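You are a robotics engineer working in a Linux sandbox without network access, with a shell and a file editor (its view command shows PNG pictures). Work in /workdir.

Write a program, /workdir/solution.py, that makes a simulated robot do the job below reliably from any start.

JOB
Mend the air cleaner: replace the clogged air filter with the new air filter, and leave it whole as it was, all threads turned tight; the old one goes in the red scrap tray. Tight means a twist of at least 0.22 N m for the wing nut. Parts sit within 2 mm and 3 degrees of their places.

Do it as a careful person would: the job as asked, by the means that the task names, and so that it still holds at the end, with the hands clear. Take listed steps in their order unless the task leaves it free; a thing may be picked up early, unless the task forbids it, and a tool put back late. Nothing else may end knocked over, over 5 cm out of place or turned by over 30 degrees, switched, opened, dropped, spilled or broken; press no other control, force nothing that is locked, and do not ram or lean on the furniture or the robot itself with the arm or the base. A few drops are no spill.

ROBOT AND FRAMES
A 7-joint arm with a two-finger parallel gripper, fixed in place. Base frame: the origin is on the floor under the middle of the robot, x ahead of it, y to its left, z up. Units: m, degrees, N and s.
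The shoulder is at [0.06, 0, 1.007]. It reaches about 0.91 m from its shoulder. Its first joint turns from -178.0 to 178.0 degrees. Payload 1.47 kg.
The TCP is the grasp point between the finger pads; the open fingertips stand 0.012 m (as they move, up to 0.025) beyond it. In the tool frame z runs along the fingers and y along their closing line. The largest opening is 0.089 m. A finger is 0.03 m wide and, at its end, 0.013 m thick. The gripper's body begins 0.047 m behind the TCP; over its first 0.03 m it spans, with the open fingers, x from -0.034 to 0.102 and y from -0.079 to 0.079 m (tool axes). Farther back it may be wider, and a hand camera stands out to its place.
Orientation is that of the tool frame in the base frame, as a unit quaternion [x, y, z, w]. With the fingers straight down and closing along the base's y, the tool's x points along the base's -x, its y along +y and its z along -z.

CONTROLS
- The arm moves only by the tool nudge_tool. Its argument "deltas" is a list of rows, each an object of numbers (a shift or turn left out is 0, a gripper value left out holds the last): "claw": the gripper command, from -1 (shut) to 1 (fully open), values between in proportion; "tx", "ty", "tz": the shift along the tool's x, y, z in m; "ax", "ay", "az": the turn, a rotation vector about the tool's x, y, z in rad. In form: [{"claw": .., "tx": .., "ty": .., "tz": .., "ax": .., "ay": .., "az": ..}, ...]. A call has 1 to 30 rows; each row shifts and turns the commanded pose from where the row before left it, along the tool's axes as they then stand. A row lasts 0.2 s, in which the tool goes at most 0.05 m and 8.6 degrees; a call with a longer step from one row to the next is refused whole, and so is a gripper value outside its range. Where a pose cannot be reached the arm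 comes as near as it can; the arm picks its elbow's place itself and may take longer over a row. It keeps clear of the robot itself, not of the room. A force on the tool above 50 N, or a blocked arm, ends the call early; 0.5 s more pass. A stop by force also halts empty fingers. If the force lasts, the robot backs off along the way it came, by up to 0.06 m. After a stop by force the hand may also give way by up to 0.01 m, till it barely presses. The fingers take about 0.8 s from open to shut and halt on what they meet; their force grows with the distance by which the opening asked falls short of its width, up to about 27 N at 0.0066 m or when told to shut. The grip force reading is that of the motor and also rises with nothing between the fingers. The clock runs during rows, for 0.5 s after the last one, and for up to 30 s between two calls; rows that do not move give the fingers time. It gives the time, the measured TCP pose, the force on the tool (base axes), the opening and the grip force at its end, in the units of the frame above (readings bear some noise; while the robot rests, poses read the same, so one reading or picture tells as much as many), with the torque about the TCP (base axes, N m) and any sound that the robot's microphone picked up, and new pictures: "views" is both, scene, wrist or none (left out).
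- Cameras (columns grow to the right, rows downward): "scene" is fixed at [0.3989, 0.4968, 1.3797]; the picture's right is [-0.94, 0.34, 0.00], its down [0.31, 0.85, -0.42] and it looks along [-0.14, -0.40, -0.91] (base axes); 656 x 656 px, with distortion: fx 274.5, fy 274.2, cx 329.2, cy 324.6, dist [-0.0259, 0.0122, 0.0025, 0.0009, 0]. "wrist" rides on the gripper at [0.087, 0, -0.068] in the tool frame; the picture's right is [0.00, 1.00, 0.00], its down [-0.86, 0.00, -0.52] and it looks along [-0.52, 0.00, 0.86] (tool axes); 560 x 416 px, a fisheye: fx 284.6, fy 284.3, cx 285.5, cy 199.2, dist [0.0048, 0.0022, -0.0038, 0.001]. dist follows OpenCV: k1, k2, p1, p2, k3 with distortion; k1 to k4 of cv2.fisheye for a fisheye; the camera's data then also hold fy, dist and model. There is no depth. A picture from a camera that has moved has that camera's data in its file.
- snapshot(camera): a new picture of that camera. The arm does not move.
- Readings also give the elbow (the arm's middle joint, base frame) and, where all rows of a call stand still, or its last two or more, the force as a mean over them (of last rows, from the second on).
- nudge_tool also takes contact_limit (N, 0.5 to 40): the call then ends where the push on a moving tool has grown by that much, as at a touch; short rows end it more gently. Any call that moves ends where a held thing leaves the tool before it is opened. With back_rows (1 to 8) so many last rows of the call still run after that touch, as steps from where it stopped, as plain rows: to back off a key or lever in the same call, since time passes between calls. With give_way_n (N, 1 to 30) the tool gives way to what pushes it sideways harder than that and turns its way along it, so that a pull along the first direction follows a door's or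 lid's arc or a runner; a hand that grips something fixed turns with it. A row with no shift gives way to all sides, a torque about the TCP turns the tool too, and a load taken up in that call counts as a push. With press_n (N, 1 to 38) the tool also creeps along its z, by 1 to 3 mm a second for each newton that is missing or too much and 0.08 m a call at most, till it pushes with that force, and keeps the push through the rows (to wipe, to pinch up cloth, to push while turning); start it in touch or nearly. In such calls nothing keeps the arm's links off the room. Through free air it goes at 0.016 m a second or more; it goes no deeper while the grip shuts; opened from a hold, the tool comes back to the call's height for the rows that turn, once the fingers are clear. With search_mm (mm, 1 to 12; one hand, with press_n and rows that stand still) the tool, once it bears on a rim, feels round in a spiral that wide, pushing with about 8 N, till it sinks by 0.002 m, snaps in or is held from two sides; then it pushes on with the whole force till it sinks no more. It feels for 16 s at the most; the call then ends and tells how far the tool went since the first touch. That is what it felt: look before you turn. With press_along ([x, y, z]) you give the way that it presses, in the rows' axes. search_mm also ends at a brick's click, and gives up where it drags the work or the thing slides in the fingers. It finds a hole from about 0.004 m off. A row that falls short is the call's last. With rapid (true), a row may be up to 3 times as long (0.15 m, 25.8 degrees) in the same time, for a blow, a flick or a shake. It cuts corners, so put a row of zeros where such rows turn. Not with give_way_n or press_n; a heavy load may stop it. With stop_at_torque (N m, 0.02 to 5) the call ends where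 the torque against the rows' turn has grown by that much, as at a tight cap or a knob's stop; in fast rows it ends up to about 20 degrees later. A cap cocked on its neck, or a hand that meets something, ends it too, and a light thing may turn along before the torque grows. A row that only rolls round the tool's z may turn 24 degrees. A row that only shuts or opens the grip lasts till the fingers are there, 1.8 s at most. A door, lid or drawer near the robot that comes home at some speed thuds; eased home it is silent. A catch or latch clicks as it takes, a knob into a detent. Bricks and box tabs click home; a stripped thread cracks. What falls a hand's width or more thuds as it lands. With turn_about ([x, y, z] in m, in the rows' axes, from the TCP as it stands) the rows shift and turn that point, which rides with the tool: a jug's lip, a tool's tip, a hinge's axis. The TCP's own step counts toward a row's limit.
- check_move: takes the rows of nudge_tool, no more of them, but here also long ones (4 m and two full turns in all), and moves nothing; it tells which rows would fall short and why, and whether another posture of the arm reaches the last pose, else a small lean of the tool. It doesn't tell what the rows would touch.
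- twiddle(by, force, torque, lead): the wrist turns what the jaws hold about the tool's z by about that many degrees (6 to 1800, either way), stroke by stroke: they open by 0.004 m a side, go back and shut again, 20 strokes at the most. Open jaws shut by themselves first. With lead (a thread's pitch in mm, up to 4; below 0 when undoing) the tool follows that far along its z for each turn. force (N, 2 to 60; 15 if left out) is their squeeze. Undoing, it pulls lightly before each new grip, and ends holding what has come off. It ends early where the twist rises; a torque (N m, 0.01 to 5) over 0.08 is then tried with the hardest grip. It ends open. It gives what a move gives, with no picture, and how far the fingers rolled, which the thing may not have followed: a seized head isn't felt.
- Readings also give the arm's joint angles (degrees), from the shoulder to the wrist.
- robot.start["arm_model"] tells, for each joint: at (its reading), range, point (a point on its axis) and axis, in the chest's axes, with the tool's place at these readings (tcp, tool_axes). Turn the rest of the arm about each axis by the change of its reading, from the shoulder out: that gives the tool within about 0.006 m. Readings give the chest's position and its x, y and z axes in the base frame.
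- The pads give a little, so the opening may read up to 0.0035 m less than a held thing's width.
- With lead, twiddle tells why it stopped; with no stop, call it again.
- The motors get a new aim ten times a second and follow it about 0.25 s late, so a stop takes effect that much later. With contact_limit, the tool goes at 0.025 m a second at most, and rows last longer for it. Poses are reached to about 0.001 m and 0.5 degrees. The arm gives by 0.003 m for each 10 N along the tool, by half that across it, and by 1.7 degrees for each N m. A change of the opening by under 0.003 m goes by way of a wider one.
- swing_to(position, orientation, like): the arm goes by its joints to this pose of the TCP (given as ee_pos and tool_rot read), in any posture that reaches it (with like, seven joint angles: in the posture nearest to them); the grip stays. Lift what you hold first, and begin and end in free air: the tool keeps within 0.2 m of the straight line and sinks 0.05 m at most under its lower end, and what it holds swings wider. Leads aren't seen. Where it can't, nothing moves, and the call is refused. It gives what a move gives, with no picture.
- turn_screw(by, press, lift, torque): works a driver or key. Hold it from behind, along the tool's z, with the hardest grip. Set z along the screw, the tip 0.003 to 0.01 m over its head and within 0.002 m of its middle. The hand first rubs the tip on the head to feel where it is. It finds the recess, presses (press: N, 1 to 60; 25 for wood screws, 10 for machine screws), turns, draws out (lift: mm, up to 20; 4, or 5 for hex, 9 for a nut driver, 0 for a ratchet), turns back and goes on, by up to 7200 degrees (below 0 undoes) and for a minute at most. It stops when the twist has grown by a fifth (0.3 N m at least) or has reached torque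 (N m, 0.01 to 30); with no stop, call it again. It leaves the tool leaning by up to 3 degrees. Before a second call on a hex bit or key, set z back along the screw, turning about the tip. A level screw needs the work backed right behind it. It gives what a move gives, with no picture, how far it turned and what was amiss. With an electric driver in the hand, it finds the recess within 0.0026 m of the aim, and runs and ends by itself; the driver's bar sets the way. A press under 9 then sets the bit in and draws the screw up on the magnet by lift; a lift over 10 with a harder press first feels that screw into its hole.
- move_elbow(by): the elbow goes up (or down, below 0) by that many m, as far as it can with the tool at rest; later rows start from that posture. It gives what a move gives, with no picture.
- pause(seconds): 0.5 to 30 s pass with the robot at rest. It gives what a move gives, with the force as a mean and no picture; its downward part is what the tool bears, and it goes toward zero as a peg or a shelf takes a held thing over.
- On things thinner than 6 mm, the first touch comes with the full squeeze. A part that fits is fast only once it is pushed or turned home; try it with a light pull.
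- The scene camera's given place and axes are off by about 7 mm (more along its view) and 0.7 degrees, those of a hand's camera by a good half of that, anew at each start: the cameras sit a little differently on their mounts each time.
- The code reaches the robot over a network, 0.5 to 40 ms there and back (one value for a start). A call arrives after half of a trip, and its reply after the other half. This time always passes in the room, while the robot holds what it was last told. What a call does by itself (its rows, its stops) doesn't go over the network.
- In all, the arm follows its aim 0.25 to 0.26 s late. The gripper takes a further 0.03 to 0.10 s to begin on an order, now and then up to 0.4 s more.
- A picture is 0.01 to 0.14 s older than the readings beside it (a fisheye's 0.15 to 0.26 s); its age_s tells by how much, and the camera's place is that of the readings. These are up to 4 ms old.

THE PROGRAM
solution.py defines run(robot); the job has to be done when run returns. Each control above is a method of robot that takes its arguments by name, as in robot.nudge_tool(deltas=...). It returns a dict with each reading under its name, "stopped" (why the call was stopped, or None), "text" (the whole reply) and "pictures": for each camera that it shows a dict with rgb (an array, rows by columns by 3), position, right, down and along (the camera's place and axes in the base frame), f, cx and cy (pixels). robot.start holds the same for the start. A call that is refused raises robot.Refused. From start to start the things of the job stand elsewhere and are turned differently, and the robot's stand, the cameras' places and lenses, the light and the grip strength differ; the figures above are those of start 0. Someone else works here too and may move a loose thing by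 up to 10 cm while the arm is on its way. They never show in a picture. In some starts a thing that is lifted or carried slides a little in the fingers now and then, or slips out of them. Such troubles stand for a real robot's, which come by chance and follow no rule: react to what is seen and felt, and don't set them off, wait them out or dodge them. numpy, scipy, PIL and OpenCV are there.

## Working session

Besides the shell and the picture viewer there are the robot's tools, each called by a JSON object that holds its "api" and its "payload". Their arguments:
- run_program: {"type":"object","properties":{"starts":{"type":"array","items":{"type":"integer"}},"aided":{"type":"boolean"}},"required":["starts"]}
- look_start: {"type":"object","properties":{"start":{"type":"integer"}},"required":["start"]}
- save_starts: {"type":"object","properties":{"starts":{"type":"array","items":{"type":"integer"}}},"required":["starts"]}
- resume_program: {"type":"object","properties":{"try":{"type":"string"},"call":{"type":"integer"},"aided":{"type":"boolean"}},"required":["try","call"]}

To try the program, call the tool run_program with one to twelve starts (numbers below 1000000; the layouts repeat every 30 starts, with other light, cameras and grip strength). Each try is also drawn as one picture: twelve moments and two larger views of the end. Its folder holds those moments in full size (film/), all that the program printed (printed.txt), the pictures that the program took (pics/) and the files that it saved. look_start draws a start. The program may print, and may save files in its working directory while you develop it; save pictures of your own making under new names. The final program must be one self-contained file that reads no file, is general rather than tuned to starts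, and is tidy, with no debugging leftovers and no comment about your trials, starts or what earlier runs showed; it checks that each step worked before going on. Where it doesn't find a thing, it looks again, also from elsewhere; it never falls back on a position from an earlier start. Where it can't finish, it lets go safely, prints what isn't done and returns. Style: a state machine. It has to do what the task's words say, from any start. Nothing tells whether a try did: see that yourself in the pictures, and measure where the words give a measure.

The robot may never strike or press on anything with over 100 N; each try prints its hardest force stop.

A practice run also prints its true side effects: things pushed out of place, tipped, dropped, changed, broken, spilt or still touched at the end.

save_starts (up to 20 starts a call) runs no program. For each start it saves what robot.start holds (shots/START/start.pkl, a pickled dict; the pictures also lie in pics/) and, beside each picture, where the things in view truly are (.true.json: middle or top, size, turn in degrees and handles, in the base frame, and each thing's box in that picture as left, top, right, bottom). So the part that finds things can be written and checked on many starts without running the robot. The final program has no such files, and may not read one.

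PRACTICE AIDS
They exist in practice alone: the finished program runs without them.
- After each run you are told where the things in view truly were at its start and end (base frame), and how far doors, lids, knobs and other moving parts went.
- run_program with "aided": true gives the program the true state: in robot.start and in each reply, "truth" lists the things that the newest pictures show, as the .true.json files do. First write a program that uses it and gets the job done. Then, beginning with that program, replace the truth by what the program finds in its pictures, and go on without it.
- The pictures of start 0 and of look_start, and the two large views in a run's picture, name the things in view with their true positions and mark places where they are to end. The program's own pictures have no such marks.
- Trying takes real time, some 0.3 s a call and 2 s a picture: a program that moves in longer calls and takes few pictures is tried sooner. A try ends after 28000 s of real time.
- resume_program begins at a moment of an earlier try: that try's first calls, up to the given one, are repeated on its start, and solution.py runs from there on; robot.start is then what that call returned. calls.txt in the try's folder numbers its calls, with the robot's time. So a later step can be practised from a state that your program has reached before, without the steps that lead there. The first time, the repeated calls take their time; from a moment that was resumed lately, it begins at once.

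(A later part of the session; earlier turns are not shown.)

View /tmp/m2.png

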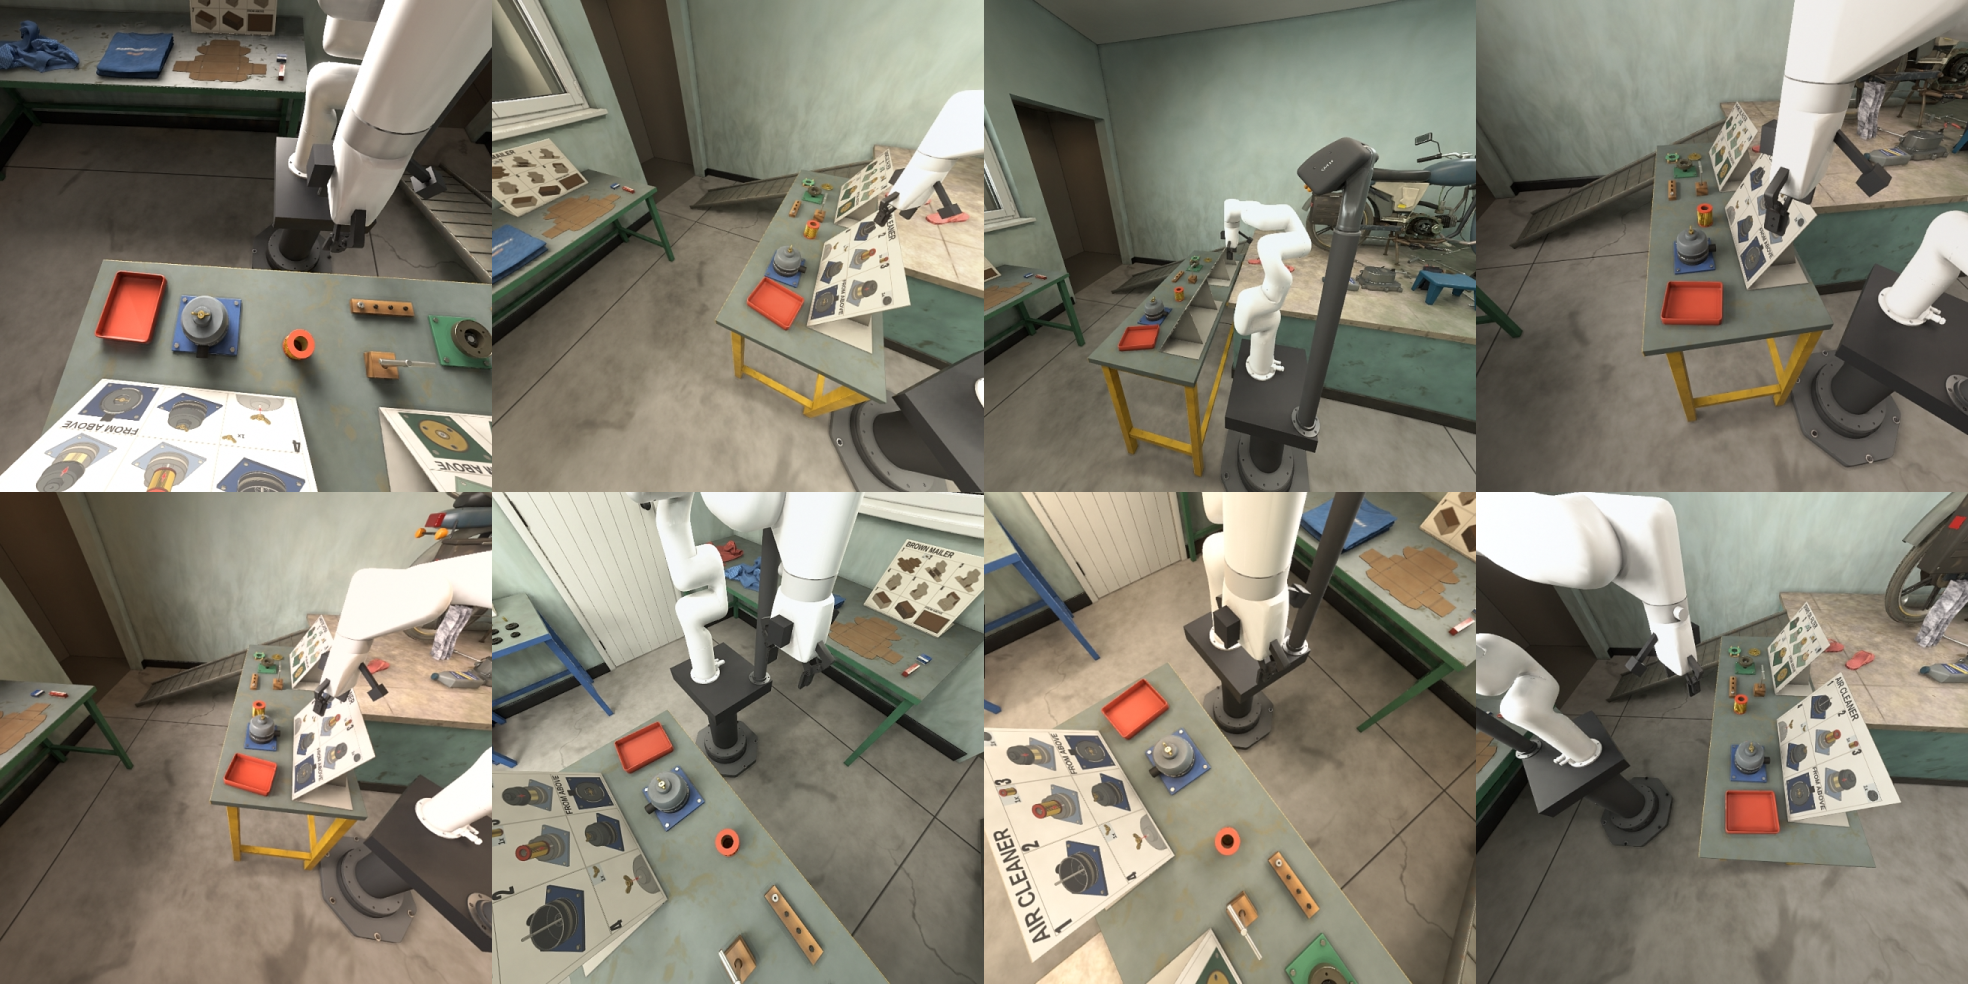

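```bash
cd /workdir; cat > lay.py <<'E'
import pickle,json,numpy as np
for i in range(30):
    s=pickle.load(open(f'shots/{i}/start.pkl','rb'))
    T={}
    for c in('scene','wrist'):
        for th in json.load(open(f'shots/{i}/pics/000_{c}.true.json'))['things']: T[th['name']]=th
    c=np.array(T['air cleaner cover']['centre'][:2]); a=np.radians(T['air cleaner cover']['yaw'])
    R=np.array([[np.cos(a),np.sin(a)],[-np.sin(a),np.cos(a)]])
    f=lambda p: np.round(R@(np.array(p[:2])-c),3)
    rel=lambda n:(T[n]['yaw']-T['air cleaner cover']['yaw']+180)%360-180
    sh=np.array([.06,0])
    o=f"{i:2d} sh{f(sh)} d={np.linalg.norm(c-sh):.2f} filt{f(T['new air filter']['centre'])} d={np.linalg.norm(T['new air filter']['centre'][:2]-sh):.2f} tray{f(T['scrap']['top'])} {rel('scrap')} ee{f(s['ee_pos'])}"
    if 'air cleaner leaflet' in T: o+=f" leaf{f(T['air cleaner leaflet']['centre'])} {rel('air cleaner leaflet')}"
    print(o)
    for n in T:
        if n not in('air cleaner cover','new air filter','scrap','air cleaner leaflet','wing nut','red scrap tray') and i in(4,12): print('      ',n,f(T[n]['centre']),T[n]['size'],T[n]['foot_top_z'])
E
python3 lay.py
python3 -c "
import cv2,numpy as np
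ims=[cv2.resize(cv2.imread(f'shots/{i}/pics/000_wrist.png'),(392,291),interpolation=cv2.INTER_AREA) for i in range(30)]
cv2.imwrite('/tmp/m1.png',np.vstack([np.hstack(ims[r*5:r*5+5]) for r in range(6)]))
"
```

```text
 0 sh[ 0.23  -0.525] d=0.57 filt[-0.212 -0.079] d=0.63 tray[0.208 0.006] 8.0 ee[-0.095 -0.375]
 1 sh[0.037 0.623] d=0.62 filt[-0.166  0.028] d=0.63 tray[ 0.181 -0.   ] -13.0 ee[-0.25   0.341] leaf[-0.05   0.224] 4.0
 2 sh[ 0.223 -0.493] d=0.54 filt[-0.173 -0.084] d=0.57 tray[ 0.226 -0.028] -1.0 ee[-0.01  -0.079] leaf[0.014 0.204] 2.0
 3 sh[0.17  0.615] d=0.64 filt[-0.143  0.018] d=0.67 tray[ 0.2   -0.006] -12.0 ee[0.369 0.249]
 4 sh[ 0.122 -0.493] d=0.51 filt[-0.164 -0.018] d=0.55 tray[ 0.187 -0.025] 3.0 ee[-0.111 -0.09 ] leaf[-0.053  0.194] -2.0
       short socket wrench [-0.39   0.065] [0.014, 0.1, 0.126] [0.744, 0.87]
       oil plunger [-0.364 -0.066] [0.015, 0.015, 0.022] [0.745, 0.767]
       rotor screw [-0.438 -0.065] [0.01, 0.01, 0.016] [0.747, 0.763]
 5 sh[0.037 0.623] d=0.62 filt[-0.161 -0.006] d=0.66 tray[ 0.173 -0.025] 13.0 ee[-0.119  0.332] leaf[0.   0.24] 0.0
 6 sh[0.338 0.573] d=0.67 filt[-0.149  0.057] d=0.71 tray[0.169 0.002] -13.0 ee[-0.11   0.459] leaf[-0.029  0.23 ] 0.0
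 7 sh[0.28  0.555] d=0.62 filt[-0.16  -0.072] d=0.77 tray[0.181 0.008] 10.0 ee[-0.031  0.295] leaf[-0.114  0.22 ] -1.0
 8 sh[0.273 0.573] d=0.63 filt[-0.169  0.053] d=0.68 tray[0.197 0.014] 16.0 ee[0.026 0.277] leaf[0.006 0.233] 1.0
 9 sh[0.23  0.555] d=0.60 filt[-0.159 -0.095] d=0.76 tray[ 0.2   -0.007] 18.0 ee[-0.009  0.219] leaf[-0.013  0.227] -2.0
10 sh[0.287 0.573] d=0.64 filt[-0.14  -0.023] d=0.73 tray[0.18  0.006] 11.0 ee[0.266 0.093] leaf[0.018 0.232] 2.0
11 sh[0.17  0.615] d=0.64 filt[-0.171  0.001] d=0.70 tray[0.179 0.009] 5.0 ee[-0.05   0.162] leaf[-0.     0.241] 0.0
12 sh[-0.26  -0.535] d=0.59 filt[-0.208  0.037] d=0.57 tray[ 0.184 -0.028] -2.0 ee[-0.212 -0.116]
       oil plunger [-0.364 -0.065] [0.015, 0.015, 0.022] [0.745, 0.767]
       short socket wrench [-0.39   0.065] [0.014, 0.1, 0.126] [0.744, 0.87]
       rotor screw [-0.474 -0.065] [0.01, 0.01, 0.016] [0.747, 0.763]
13 sh[0.187 0.623] d=0.65 filt[-0.244  0.05 ] d=0.72 tray[0.17  0.011] -11.0 ee[-0.059  0.249] leaf[-0.007  0.222] 1.0
14 sh[0.18  0.605] d=0.63 filt[-0.18   0.062] d=0.65 tray[0.169 0.021] 19.0 ee[-0.149  0.405] leaf[-0.     0.241] 0.0
15 sh[0.287 0.573] d=0.64 filt[-0.173  0.059] d=0.69 tray[ 0.197 -0.013] -9.0 ee[0.316 0.152]
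16 sh[0.287 0.573] d=0.64 filt[-0.132 -0.021] d=0.73 tray[ 0.202 -0.025] -12.0 ee[0.156 0.176] leaf[0.077 0.227] -3.0
17 sh[ 0.38  -0.375] d=0.53 filt[-0.207 -0.05 ] d=0.67 tray[ 0.202 -0.009] -6.0 ee[-0.057 -0.343]
18 sh[ 0.28  -0.375] d=0.47 filt[-0.251  0.004] d=0.65 tray[0.206 0.018] 8.0 ee[-0.012 -0.217]
19 sh[-0.012 -0.643] d=0.64 filt[-0.272 -0.029] d=0.67 tray[0.18  0.003] 2.0 ee[-0.045 -0.198]
20 sh[0.28  0.555] d=0.62 filt[-0.144  0.021] d=0.68 tray[ 0.175 -0.04 ] 7.0 ee[-0.091  0.239] leaf[0.069 0.221] 2.0
21 sh[ 0.122 -0.593] d=0.60 filt[-0.272 -0.049] d=0.67 tray[0.175 0.013] 11.0 ee[-0.154 -0.321]
22 sh[0.338 0.573] d=0.67 filt[-0.182  0.075] d=0.72 tray[0.225 0.023] -1.0 ee[0.453 0.151]
23 sh[0.18  0.605] d=0.63 filt[-0.241  0.072] d=0.68 tray[0.208 0.005] -14.0 ee[0.014 0.233] leaf[0.075 0.225] 0.0
24 sh[0.23  0.555] d=0.60 filt[-0.243 -0.016] d=0.74 tray[ 0.224 -0.028] 1.0 ee[0.415 0.173]
25 sh[ 0.322 -0.492] d=0.59 filt[-0.179 -0.028] d=0.68 tray[0.163 0.033] 13.0 ee[-0.081 -0.383]
26 sh[0.17  0.615] d=0.64 filt[-0.224  0.067] d=0.67 tray[0.203 0.012] -17.0 ee[-0.177  0.396] leaf[-0.009  0.231] 1.0
27 sh[0.22  0.615] d=0.65 filt[-0.18   0.043] d=0.70 tray[0.204 0.015] 7.0 ee[0.063 0.283] leaf[0.059 0.231] -3.0
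28 sh[0.187 0.623] d=0.65 filt[-0.148 -0.03 ] d=0.73 tray[0.195 0.016] -4.0 ee[0.461 0.186]
29 sh[ 0.28  -0.575] d=0.64 filt[-0.153 -0.069] d=0.67 tray[ 0.216 -0.042] -3.0 ee[ 0.188 -0.254]
```

View /tmp/m1.png

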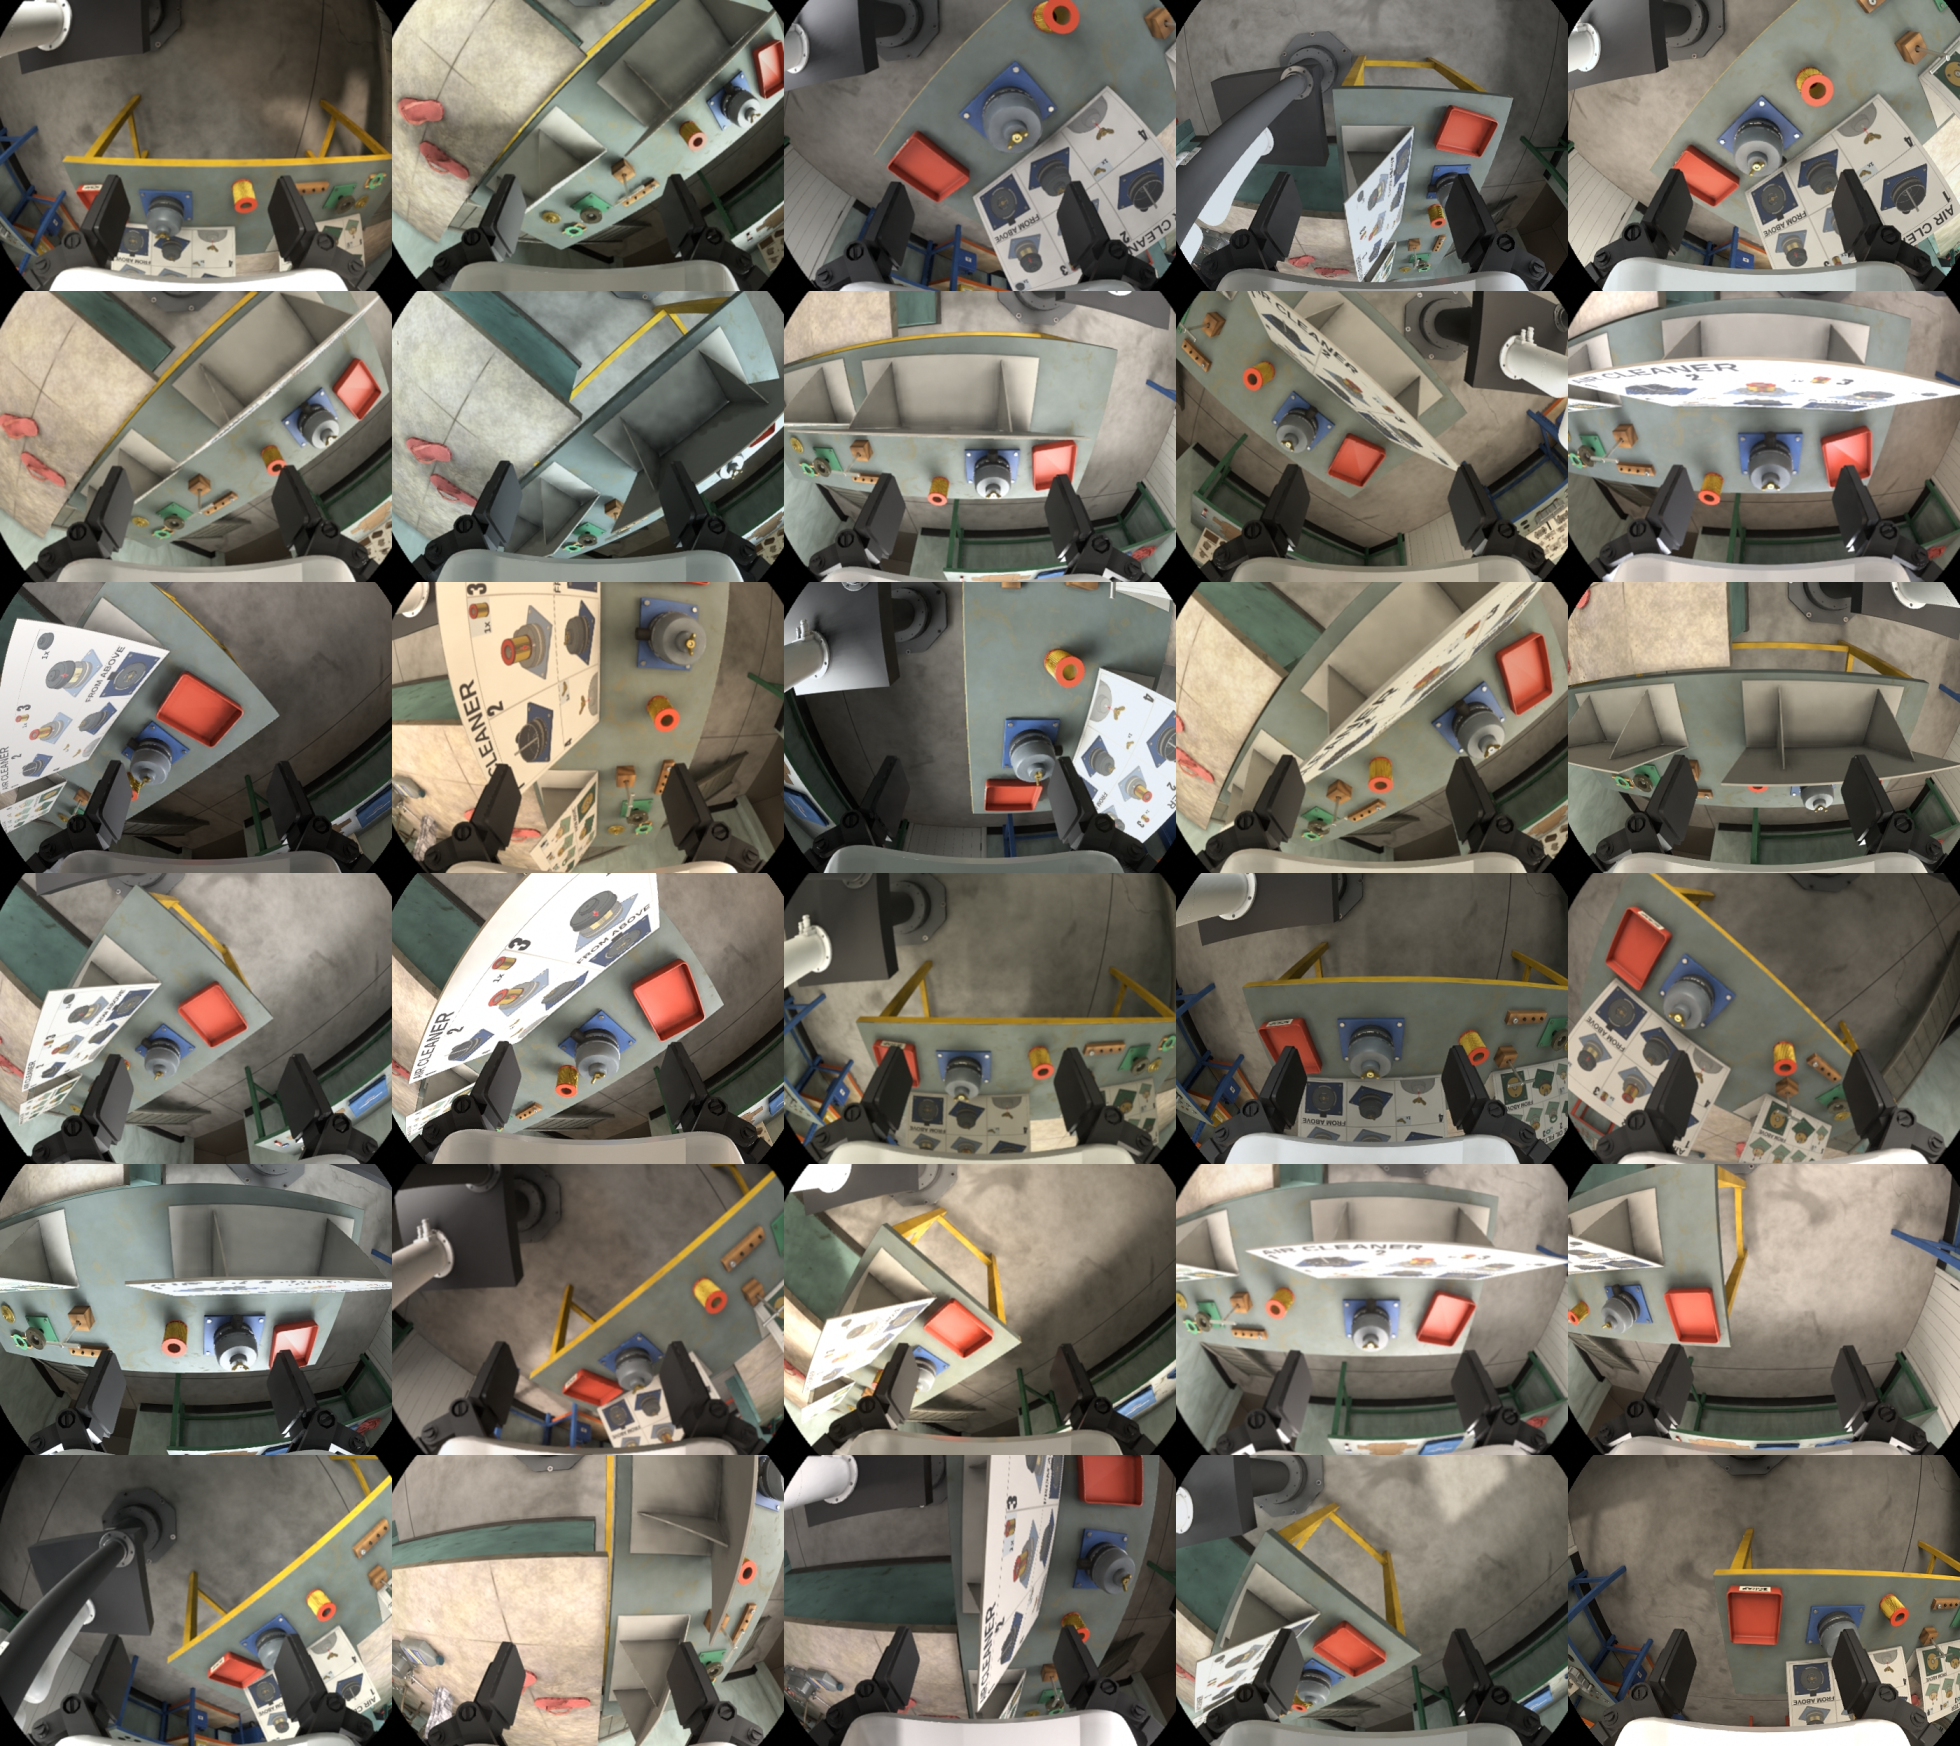

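```bash
mkdir -p /workdir/dev; cd /workdir; cat > dev/lib0.py <<'E'
import numpy as np, cv2
from scipy.spatial.transform import Rotation as Rot
np.set_printoptions(precision=4, suppress=True, linewidth=160)

def down(az, lean=0.0):
    """tool pointing down with its x (the camera side) toward azimuth az (deg); lean tips the fingers toward +x"""
    a=np.radians(az); x=np.array([np.cos(a),np.sin(a),0]); z=np.array([0,0,-1.]); y=np.cross(z,x)
    return np.column_stack([x,y,z])@Rot.from_rotvec([0,np.radians(lean),0]).as_matrix()

class Arm:
    def __init__(s,robot):
        s.r=robot; s.last=robot.start; s.n=0
    @property
    def p(s): return np.array(s.last['ee_pos'])
    @property
    def R(s): return Rot.from_quat(s.last['tool_rot']).as_matrix()
    def note(s,tag,res,full=False):
        s.n+=1
        if 'ee_pos' in res: s.last=res
        if full: print(f'[{s.n}] {tag}:',res['text'])
        else:
            r=s.last
            print(f"[{s.n}] {tag}: t={r['t']} p={r['ee_pos']} F={r['contact_force']} T={r['ft_torque']} gap={r['finger_gap']} ff={r['finger_force']} q={r['joint angles']} stop={res['stopped']}")
        return res
    def call(s,name,full=True,**k):
        return s.note(name+str({a:b for a,b in k.items() if a!='deltas'}),getattr(s.r,name)(**k),full)
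    def rows(s,p,R,step=0.04,turn=8.0):
        p0,R0=s.p,s.R
        rv=Rot.from_matrix(R0.T@R).as_rotvec()
        n=int(max(1,np.ceil(np.linalg.norm(p-p0)/step),np.ceil(np.degrees(np.linalg.norm(rv))/turn)))
        out=[]
        for i in range(n):
            Ri=R0@Rot.from_rotvec(rv*i/n).as_matrix()
            d=Ri.T@(p-p0)/n
            out.append(dict(tx=d[0],ty=d[1],tz=d[2],ax=rv[0]/n,ay=rv[1]/n,az=rv[2]/n))
        return [{k:float(v) for k,v in r.items()} for r in out]
    def go(s,p,R=None,step=0.04,claw=None,full=False,**k):
        p=np.array(p,float); R=s.R if R is None else R
        rows=s.rows(p,R,step)
        if claw is not None: rows[0]['claw']=claw
        for i in range(0,len(rows),30):
            res=s.note(f'go {p} {k}',s.r.nudge_tool(deltas=rows[i:i+30],**k),full)
            if res['stopped']: break
        return res
    def grip(s,c,n=3,full=False):
        return s.note(f'grip {c}',s.r.nudge_tool(deltas=[{'claw':c}]+[{}]*n),full)
    def gap(s,g,**k): return s.grip(float(np.clip(g/0.089*2-1,-1,1)),**k)
    def snap(s,c='wrist'):
        res=s.r.snapshot(camera=c); s.n+=1; print(f'[{s.n}] snap',c); return res
    def yaw_to(s,az,p=None):
        """turn about the vertical the way that keeps joint 7 in range"""
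        p=s.p if p is None else np.array(p,float)
        x=s.R[:,0]; cur=np.degrees(np.arctan2(x[1],x[0]))
        b0=np.degrees(np.arctan2(s.p[1],s.p[0]-.06)); b1=np.degrees(np.arctan2(p[1],p[0]-.06))
        w=lambda a:(a+180)%360-180
        q7=s.last['joint angles'][6]
        rel0=w(b0-cur); rel0+=360*np.round((q7-rel0)/360)
        rel1=w(b1-az)
        tot=(b1-rel1)-(b0-rel0)
        n=int(max(1,np.ceil(abs(tot)/120))); p0=s.p
        for i in range(1,n+1): s.go(p0+(p-p0)*i/n,down(cur+tot*i/n))
def truth(res): return {t['name']:t for t in res['truth']}
E
cat > dev/e1.py <<'E'
def run(robot):
    a=Arm(robot); T=truth(robot.start); print(robot.start['truth'])
    c=np.array(T['wing nut']['centre']); yaw=T['wing nut']['yaw']
    az=yaw+180
    a.yaw_to(az,[c[0],c[1],1.05]); a.snap()
    a.go([c[0],c[1],0.95],down(az),full=True); a.snap()
    a.go([c[0],c[1],0.89],down(az)); a.snap()
    a.yaw_to(yaw,[c[0],c[1],0.89]); a.snap()
    a.gap(0.03)
    a.go([c[0],c[1],0.875],down(yaw)); a.snap()
    a.grip(-1); a.snap()
    a.go([c[0],c[1],0.85],down(yaw),step=0.002,contact_limit=3,full=True)
    a.go([c[0],c[1],0.89],down(yaw))
    a.go([c[0],c[1],0.89],down(yaw))
    print(robot.check_move(deltas=[{'tx':0.5}]))
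E
cat dev/lib0.py dev/e1.py > solution.py
```

```text
(no output)
```

{"api": "run_program", "payload": {"starts": [0], "aided": true}}

```text
start 0: the program ran to its end; ended at 20 s after 18 calls; force stops 0; side effects: none; picture: runs/003_start0/film.png
truly, at the start (base frame, m): new air filter middle [0.506, 0.442, 0.775], turned -76.0 degrees; air cleaner cover middle [0.585, 0.23, 0.814], turned -90.0 degrees; wing nut middle [0.585, 0.23, 0.851], turned -90.0 degrees; scrap top [0.591, 0.022, 0.744], turned -82.0 degrees
truly, at the end (base frame, m): new air filter middle [0.506, 0.442, 0.775], turned -76.0 degrees; air cleaner cover middle [0.585, 0.23, 0.814], turned -90.0 degrees; wing nut middle [0.585, 0.23, 0.851], turned -88.0 degrees; scrap top [0.591, 0.022, 0.744], turned -82.0 degrees; air cleaner leaflet middle [0.793, 0.235, 0.873], turned -90.0 degrees; red scrap tray middle [0.591, 0.022, 0.756], turned -82.0 degrees; oil plunger middle [0.52, 0.594, 0.756], turned -90.0 degrees; short socket wrench middle [0.65, 0.62, 0.807], turned 0.0 degrees; rotor screw middle [0.52, 0.632, 0.755], turned -90.0 degrees
q=[63.3, 34.2, -48.6, 98.1, 29.0, 61.1, 94.8] stop=None
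[14] snap wrist
[15] go [0.585 0.23  0.85 ] {'contact_limit': 3}: t: 18.2
ee_pos: [0.5851, 0.2302, 0.8764]
tool_rot: [0.709, -0.705, -0.002, -0.001]
contact_force: [-1.1, 0.8, 0.5]
ft_torque: [0.05, 0.0, -0.06]
finger_gap: 0.003
finger_force: 24.6
joint angles: [63.3, 34.2, -48.5, 98.1, 29.0, 61.1, 94.9]
elbow: [0.1812, 0.1525, 1.229]
joints allow a turn about the tool's z of: [90.0, -290.0]
chest position: [-0.0001, 0.0, 1.007]
chest axes: [[1.0, 0.0, 0.0], [0.0, 1.0, 0.0], [0.0, 0.0, 1.0]]
stopped in row 3: the force on the tool changed by as much as was asked; the commanded pose now lies on the row's line, as far along as the tool got
[16] go [0.585 0.23  0.89 ] {}: t=18.9 p=[0.585, 0.2305, 0.8767] F=[11.7, 2.6, -21.5] T=[0.11, -0.25, 0.05] gap=0.0037 ff=25.3 q=[63.7, 34.2, -48.7, 98.0, 28.2, 61.2, 95.9] stop=None
[17] go [0.585 0.23  0.89 ] {}: t=20.0 p=[0.5877, 0.231, 0.9063] F=[0.3, 0.6, -0.8] T=[0.0, 0.01, 0.01] gap=0.0001 ff=21.6 q=[64.4, 31.4, -50.0, 97.2, 27.0, 62.6, 96.5] stop=stopped in row 1: the held thing left the tool; the commanded pose is now the measured one
{'stopped': None, 'text': 'every row is in reach', 'every row is in reach': '', 'truth': [{'name': 'new air filter', 'centre': [0.506, 0.442, 0.775], 'size': [0.057, 0.057, 0.07], 'yaw': -76.0, 'tilt': 0, 'foot_top_z': [0.74, 0.81]}, {'name': 'air cleaner cover', 'centre': [0.585, 0.23, 0.814], 'size': [0.104, 0.104, 0.055], 'yaw': -90.0, 'tilt': 0, 'foot_top_z': [0.787, 0.842]}, {'name': 'wing nut', 'centre': [0.585, 0.23, 0.851], 'size': [0.038, 0.015, 0.018], 'yaw': -88.0, 'tilt': 0, 'foot_top_z': [0.842, 0.86]}, {'name': 'scrap', 'top': [0.591, 0.022, 0.744], 'size': [0.119, 0.154], 'yaw': -82.0}, {'name': 'air cleaner leaflet', 'centre': [0.793, 0.235, 0.873], 'size': [0.42, 0.193, 0.265], 'yaw':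 -90.0, 'tilt': 0, 'foot_top_z': [0.74, 1.005]}, {'name': 'red scrap tray', 'centre': [0.591, 0.022, 0.756], 'size': [0.125, 0.16, 0.032], 'yaw': -82.0, 'tilt': 0, 'foot_top_z': [0.74, 0.772]}, {'name': 'oil plunger', 'centre': [0.52, 0.594, 0.756], 'size': [0.015, 0.015, 0.022], 'yaw': -90.0, 'tilt': 0, 'foot_top_z': [0.745, 0.767]}, {'name': 'short socket wrench', 'centre': [0.65, 0.62, 0.807], 'size': [0.014, 0.1, 0.126], 'yaw': 0.0, 'tilt': 0, 'foot_top_z': [0.744, 0.87]}, {'name': 'rotor screw', 'centre': [0.52, 0.632, 0.755], 'size': [0.01, 0.01, 0.016], 'yaw': -90.0, 'tilt': 0, 'foot_top_z': [0.747, 0.763]}], 'pictures': {}}
```

```bash
cd /workdir; ls runs/003_start0 runs/003_start0/pics; cut -c1-260 runs/003_start0/printed.txt | sed -n 2,32p; cat runs/003_start0/calls.txt | cut -c1-200 | head -5
cat > dev/mont.py <<'E'
import sys,cv2,numpy as np,glob
# mont.py out cols scale files...
out,cols,sc=sys.argv[1],int(sys.argv[2]),float(sys.argv[3])
fs=sys.argv[4:]
ims=[]
for f in fs:
    im=cv2.imread(f); im=cv2.resize(im,None,fx=sc,fy=sc,interpolation=cv2.INTER_CUBIC if sc>1 else cv2.INTER_AREA)
    cv2.putText(im,f.split('/')[1][:22]+'/'+f.split('/')[-1],(5,15),0,0.5,(0,255,255),1); ims.append(im)
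h=max(i.shape[0] for i in ims); w=max(i.shape[1] for i in ims)
rows=(len(ims)+cols-1)//cols
M=np.zeros((rows*h,cols*w,3),np.uint8)
for k,im in enumerate(ims): M[k//cols*h:k//cols*h+im.shape[0],k%cols*w:k%cols*w+im.shape[1]]=im
cv2.imwrite(out,M)
E
python3 dev/mont.py /tmp/m.png 2 1.4 $(ls runs/003_start0/pics/*wrist.png | tail -6)
```

```text
runs/003_start0:
calls.txt
film
film.png
pics
printed.txt
solution.py

runs/003_start0/pics:
000_scene.json
000_scene.png
000_wrist.json
000_wrist.png
002_wrist.json
002_wrist.png
005_wrist.json
005_wrist.png
007_wrist.json
007_wrist.png
011_wrist.json
011_wrist.png
014_wrist.json
014_wrist.png
016_wrist.json
016_wrist.png
[1] go [0.585 0.23  1.05 ] {}: t=3.7 p=[0.5837, 0.2311, 1.0505] F=[0.5, 0.2, -0.5] T=[-0.02, -0.04, 0.0] gap=0.0888 ff=0.1 q=[37.1, 20.0, -17.2, 78.3, 6.0, 82.6, -69.8] stop=None
[2] snap wrist
[3] go [0.585 0.23  0.95 ] {}: t: 5.6
ee_pos: [0.5857, 0.2289, 0.95]
tool_rot: [0.708, 0.706, 0.0, -0.001]
contact_force: [-0.6, -0.1, -0.1]
ft_torque: [0.03, 0.01, 0.01]
finger_gap: 0.0888
finger_force: 0.1
joint angles: [39.0, 21.6, -18.6, 92.7, 7.5, 66.8, -71.2]
elbow: [0.1931, 0.0833, 1.261]
joints allow a turn about the tool's z of: [270.0, -110.0]
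chest position: [-0.0001, 0.0, 1.007]
chest axes: [[1.0, 0.0, 0.0], [0.0, 1.0, 0.0], [0.0, 0.0, 1.0]]
[4] snap wrist
[5] go [0.585 0.23  0.89 ] {}: t=6.6 p=[0.5851, 0.2302, 0.89] F=[0.0, 0.0, -0.1] T=[0.01, 0.0, -0.02] gap=0.0888 ff=0.0 q=[38.5, 24.7, -17.3, 98.5, 8.2, 57.9, -72.0] stop=None
[6] snap wrist
[7] go [0.585  0.2301 0.89  ] {}: t=9.7 p=[0.586, 0.2303, 0.89] F=[-0.4, 0.6, 0.1] T=[0.03, -0.02, 0.01] gap=0.0888 ff=0.0 q=[51.3, 27.6, -33.0, 97.8, 17.0, 59.6, 12.5] stop=None
[8] go [0.585 0.23  0.89 ] {}: t=12.8 p=[0.5847, 0.2293, 0.89] F=[0.0, -0.6, -0.2] T=[-0.02, 0.0, 0.0] gap=0.0888 ff=0.1 q=[62.9, 32.5, -48.1, 97.5, 27.0, 62.3, 96.5] stop=None
[9] snap wrist
[10] grip -0.3258426966292135: t=14.7 p=[0.5846, 0.2293, 0.8899] F=[-0.5, -0.7, 0.5] T=[0.01, -0.03, 0.04] gap=0.03 ff=0.0 q=[62.8, 32.5, -48.1, 97.5, 26.9, 62.3, 96.5] stop=None
[11] go [0.585 0.23  0.875] {}: t=15.4 p=[0.5853, 0.2301, 0.8745] F=[0.2, 0.4, 0.0] T=[0.04, -0.02, 0.02] gap=0.03 ff=0.1 q=[63.4, 34.4, -48.6, 98.1, 29.2, 61.0, 95.2] stop=None
[12] snap wrist
[13] grip -1: t=17.2 p=[0.5851, 0.2302, 0.8764] F=[-2.6, 0.8, 3.0] T=[0.01, 0.05, -0.05] gap=0.0039 ff=24.1 q=[63.3, 34.2, -48.6, 98.1, 29.0, 61.1, 94.8] stop=None
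[14] snap wrist
[15] go [0.585 0.23  0.85 ] {'contact_limit': 3}: t: 18.2
ee_pos: [0.5851, 0.2302, 0.8764]
tool_rot: [0.709, -0.705, -0.002, -0.001]
contact_force: [-1.1, 0.8, 0.5]
ft_torque: [0.05, 0.0, -0.06]
finger_gap: 0.003
1 3.7 s nudge_tool
2 3.8 s snapshot
3 5.6 s nudge_tool
4 5.7 s snapshot
5 6.6 s nudge_tool
```

View /tmp/m.png

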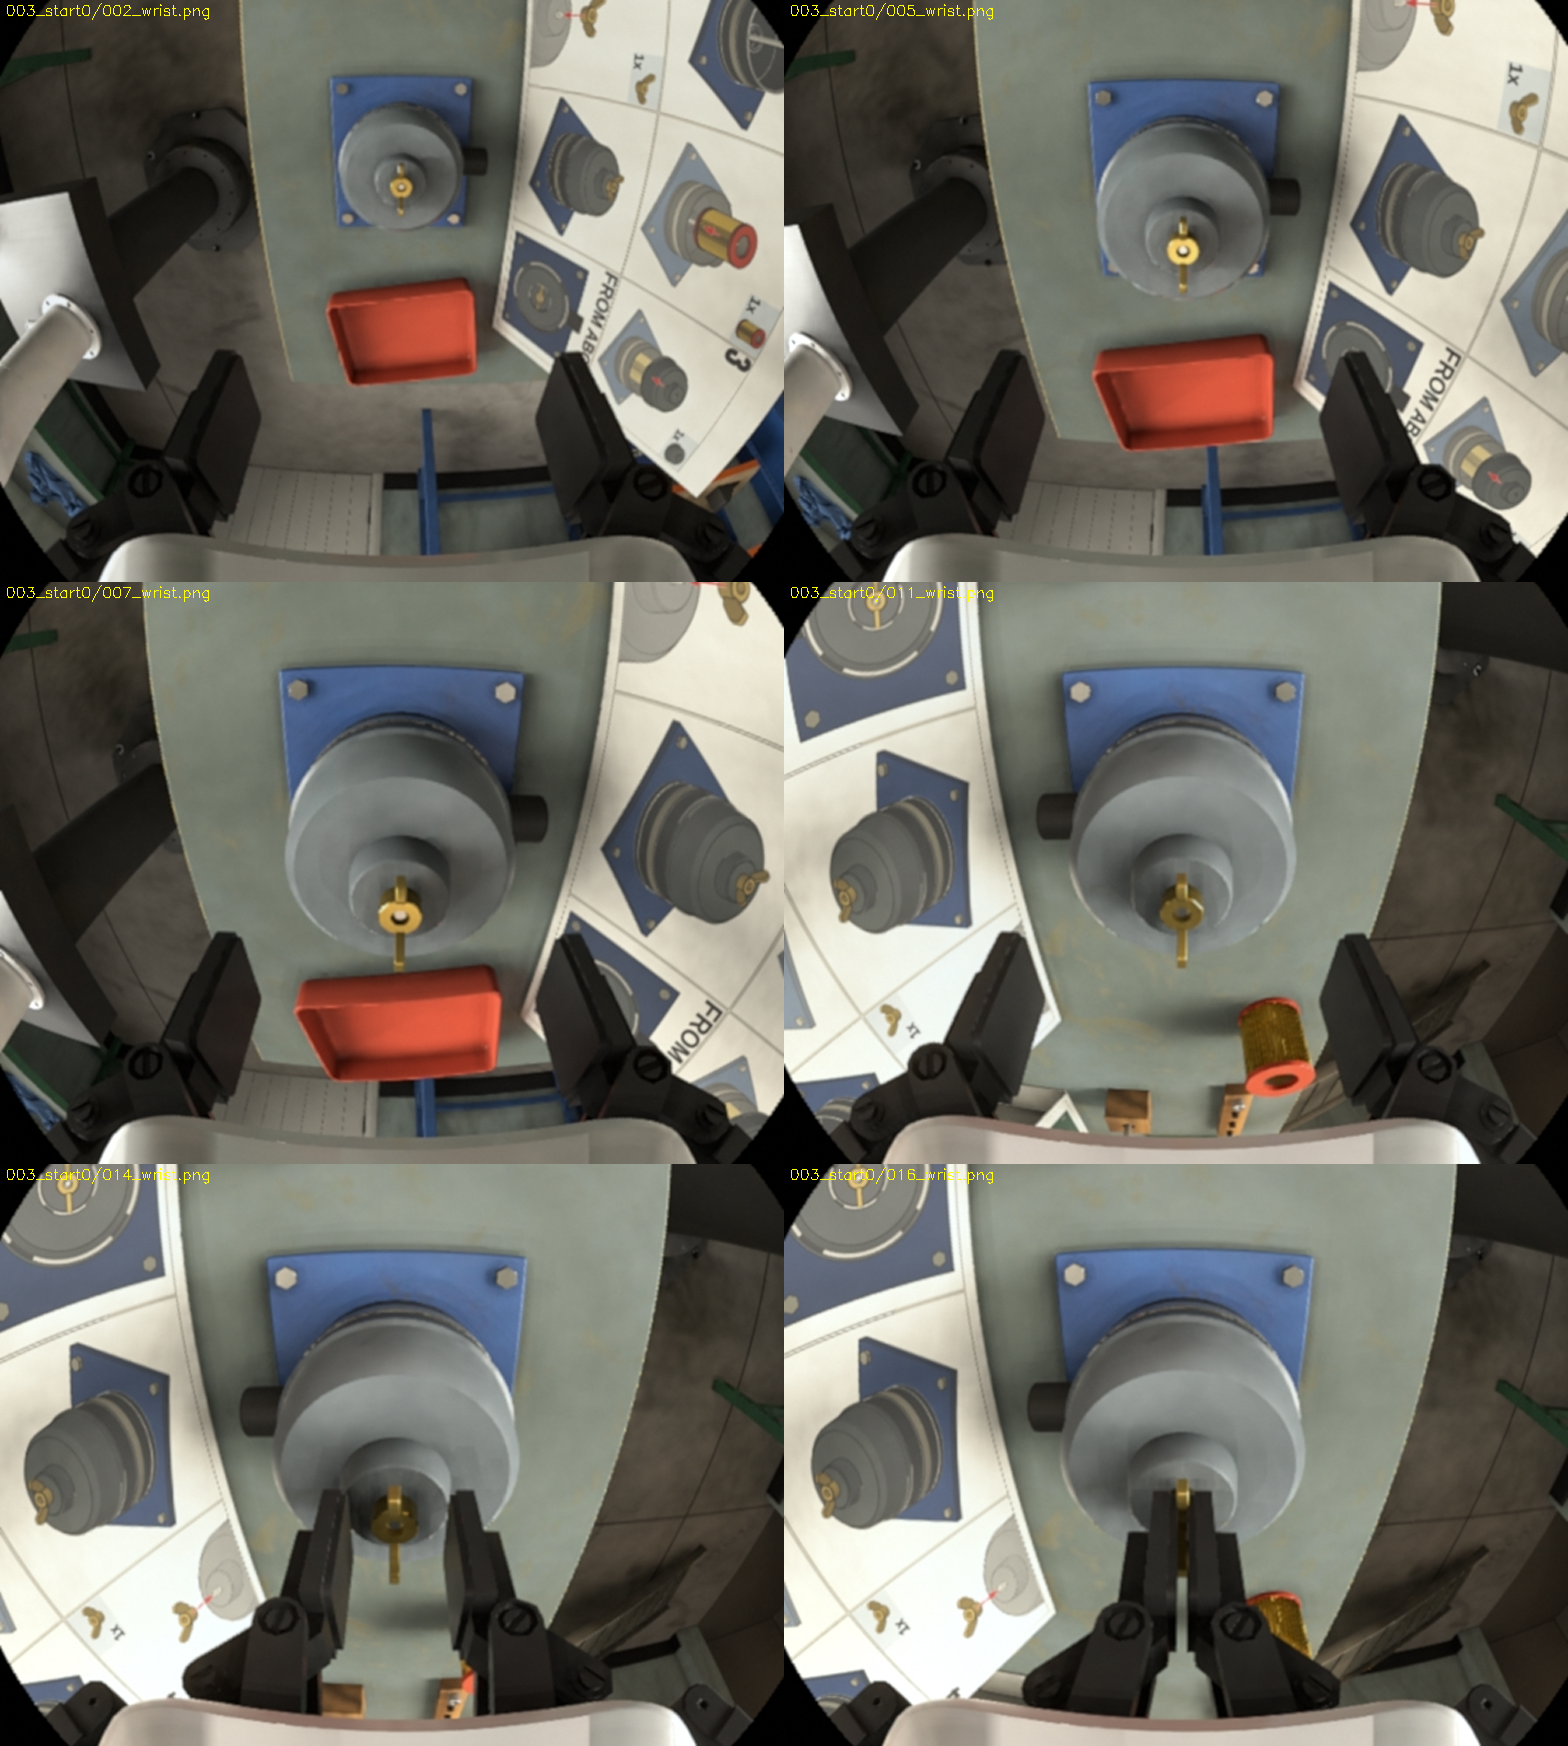

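```bash
cd /workdir; cat > dev/e2.py <<'E'
def roll(a,deg,step=20,dz=0,full=False,**k):
    n=int(np.ceil(abs(deg)/step))
    rows=[dict(az=float(np.radians(deg)/n),**({'tz':dz/n} if dz else {})) for _ in range(n)]
    return a.note(f'roll {deg} {k}',a.r.nudge_tool(deltas=rows,**k),full)
def run(robot):
    a=Arm(robot)
    c=np.array([.585,.23]); yaw=-90
    a.go([*c,0.885],down(yaw))
    a.gap(0.008)
    a.go([*c,0.872],down(yaw),step=0.001,contact_limit=2,full=True)
    a.go(a.p+[0,0,0.001])
    a.grip(-1,full=True)
    for i in range(6):
        roll(a,-5,step=2)
    roll(a,-150,full=True)
    for k in range(14):
        a.gap(0.05,n=0)
        roll(a,180)
        a.gap(0.008,n=0)
        a.grip(-1,n=0)
        roll(a,-180)
        if k%4==0:
            r=a.snap(); print(truth(r).get('wing nut'))
        a.note('up',robot.nudge_tool(deltas=[{'tz':-0.0005},{},{}]))
E
cat dev/lib0.py dev/e2.py > solution.py
```

```text
(no output)
```

{"api": "resume_program", "payload": {"try": "runs/003_start0", "call": 10, "aided": true}}

```text
start 0: the program ran to its end; ended at 161 s after 100 calls; force stops 0; side effects: ac nut is still touched; picture: runs/004_start0/film.png
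truly, at the start (base frame, m): new air filter middle [0.506, 0.442, 0.775], turned -76.0 degrees; air cleaner cover middle [0.585, 0.23, 0.814], turned -90.0 degrees; wing nut middle [0.585, 0.23, 0.851], turned -90.0 degrees; scrap top [0.591, 0.022, 0.744], turned -82.0 degrees
truly, at the end (base frame, m): new air filter middle [0.506, 0.442, 0.775], turned -76.0 degrees; air cleaner cover middle [0.585, 0.23, 0.815], turned -90.0 degrees; wing nut middle [0.585, 0.23, 0.858], turned 90.0 degrees; scrap top [0.591, 0.022, 0.744], turned -82.0 degrees; air cleaner leaflet middle [0.793, 0.235, 0.873], turned -90.0 degrees; red scrap tray middle [0.591, 0.022, 0.756], turned -82.0 degrees; oil plunger middle [0.52, 0.594, 0.756], turned -90.0 degrees; short socket wrench middle [0.65, 0.62, 0.807], turned 0.0 degrees; rotor screw middle [0.52, 0.632, 0.755], turned -90.0 degrees
2.0 p=[0.5846, 0.23, 0.8818] F=[0.6, 0.0, -0.1] T=[0.02, 0.01, 0.0] gap=0.0034 ff=24.5 q=[36.5, 25.1, -15.0, 98.9, 7.5, 57.1, -71.6] stop=None
[87] up: t=143.1 p=[0.585, 0.2298, 0.8817] F=[0.7, -0.3, -0.5] T=[0.02, 0.0, 0.01] gap=0.0034 ff=24.2 q=[36.5, 25.1, -15.0, 98.9, 7.5, 57.1, -71.6] stop=None
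[88] grip 0.12359550561797761: t=144.2 p=[0.5841, 0.2301, 0.8821] F=[-0.4, 0.5, 0.1] T=[0.0, 0.0, 0.03] gap=0.0503 ff=0.1 q=[36.5, 24.9, -15.0, 99.1, 7.5, 57.0, -71.5] stop=None
[89] roll 180 {}: t=146.7 p=[0.5849, 0.2296, 0.8826] F=[0.0, 0.1, 0.1] T=[0.0, -0.04, 0.0] gap=0.0503 ff=0.0 q=[60.5, 31.9, -44.9, 98.0, 25.6, 60.8, 97.0] stop=None
[90] grip -0.8202247191011236: t=147.8 p=[0.5847, 0.2294, 0.8823] F=[-0.4, -0.1, -0.7] T=[0.01, 0.02, 0.01] gap=0.0086 ff=0.0 q=[60.6, 32.1, -44.9, 97.8, 25.4, 61.1, 97.3] stop=None
[91] grip -1: t=148.8 p=[0.5847, 0.2293, 0.8823] F=[0.0, 0.3, -0.4] T=[0.0, 0.01, -0.01] gap=0.0038 ff=24.6 q=[60.5, 32.1, -44.9, 97.8, 25.4, 61.0, 97.3] stop=None
[92] roll -180 {}: t=151.1 p=[0.5847, 0.2301, 0.8827] F=[1.7, 1.7, 0.7] T=[0.02, -0.06, 0.02] gap=0.0035 ff=24.7 q=[35.3, 24.8, -13.6, 99.0, 6.9, 57.0, -71.2] stop=None
[93] snap wrist
{'name': 'wing nut', 'centre': [0.585, 0.23, 0.857], 'size': [0.038, 0.015, 0.018], 'yaw': -90.0, 'tilt': 0, 'foot_top_z': [0.848, 0.866]}
[94] up: t=152.2 p=[0.5847, 0.23, 0.8828] F=[0.9, 3.3, -0.2] T=[0.1, -0.04, 0.03] gap=0.0035 ff=24.7 q=[35.4, 24.8, -13.7, 99.0, 6.9, 56.9, -71.1] stop=None
[95] grip 0.12359550561797761: t=153.3 p=[0.5846, 0.2292, 0.8825] F=[0.1, -0.3, 0.4] T=[0.01, 0.01, 0.0] gap=0.0501 ff=0.1 q=[35.3, 24.8, -13.7, 99.1, 6.9, 56.9, -71.3] stop=None
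[96] roll 180 {}: t=155.7 p=[0.5845, 0.2289, 0.8833] F=[-0.1, -1.0, -0.1] T=[0.05, 0.02, 0.0] gap=0.0501 ff=0.1 q=[59.9, 31.5, -44.1, 98.1, 24.9, 60.8, 97.6] stop=None
[97] grip -0.8202247191011236: t=156.8 p=[0.5845, 0.2293, 0.8824] F=[-0.1, 0.5, -0.3] T=[-0.02, -0.01, -0.01] gap=0.0082 ff=0.0 q=[59.8, 31.5, -43.9, 98.1, 24.9, 60.7, 97.3] stop=None
[98] grip -1: t=157.7 p=[0.5846, 0.2293, 0.8825] F=[0.8, -0.2, 0.2] T=[-0.03, 0.03, -0.02] gap=0.0032 ff=24.5 q=[59.8, 31.5, -43.9, 98.1, 24.9, 60.6, 97.3] stop=None
[99] roll -180 {}: t=160.0 p=[0.5847, 0.2299, 0.8833] F=[1.2, 2.3, -0.3] T=[0.05, -0.06, -0.02] gap=0.0032 ff=24.6 q=[34.9, 24.5, -13.1, 99.3, 6.6, 56.6, -71.1] stop=None
[100] up: t=161.1 p=[0.5847, 0.2299, 0.8832] F=[1.1, 0.8, -1.3] T=[0.04, -0.04, 0.01] gap=0.0032 ff=24.0 q=[34.8, 24.6, -13.1, 99.3, 6.7, 56.7, -71.2] stop=None
```

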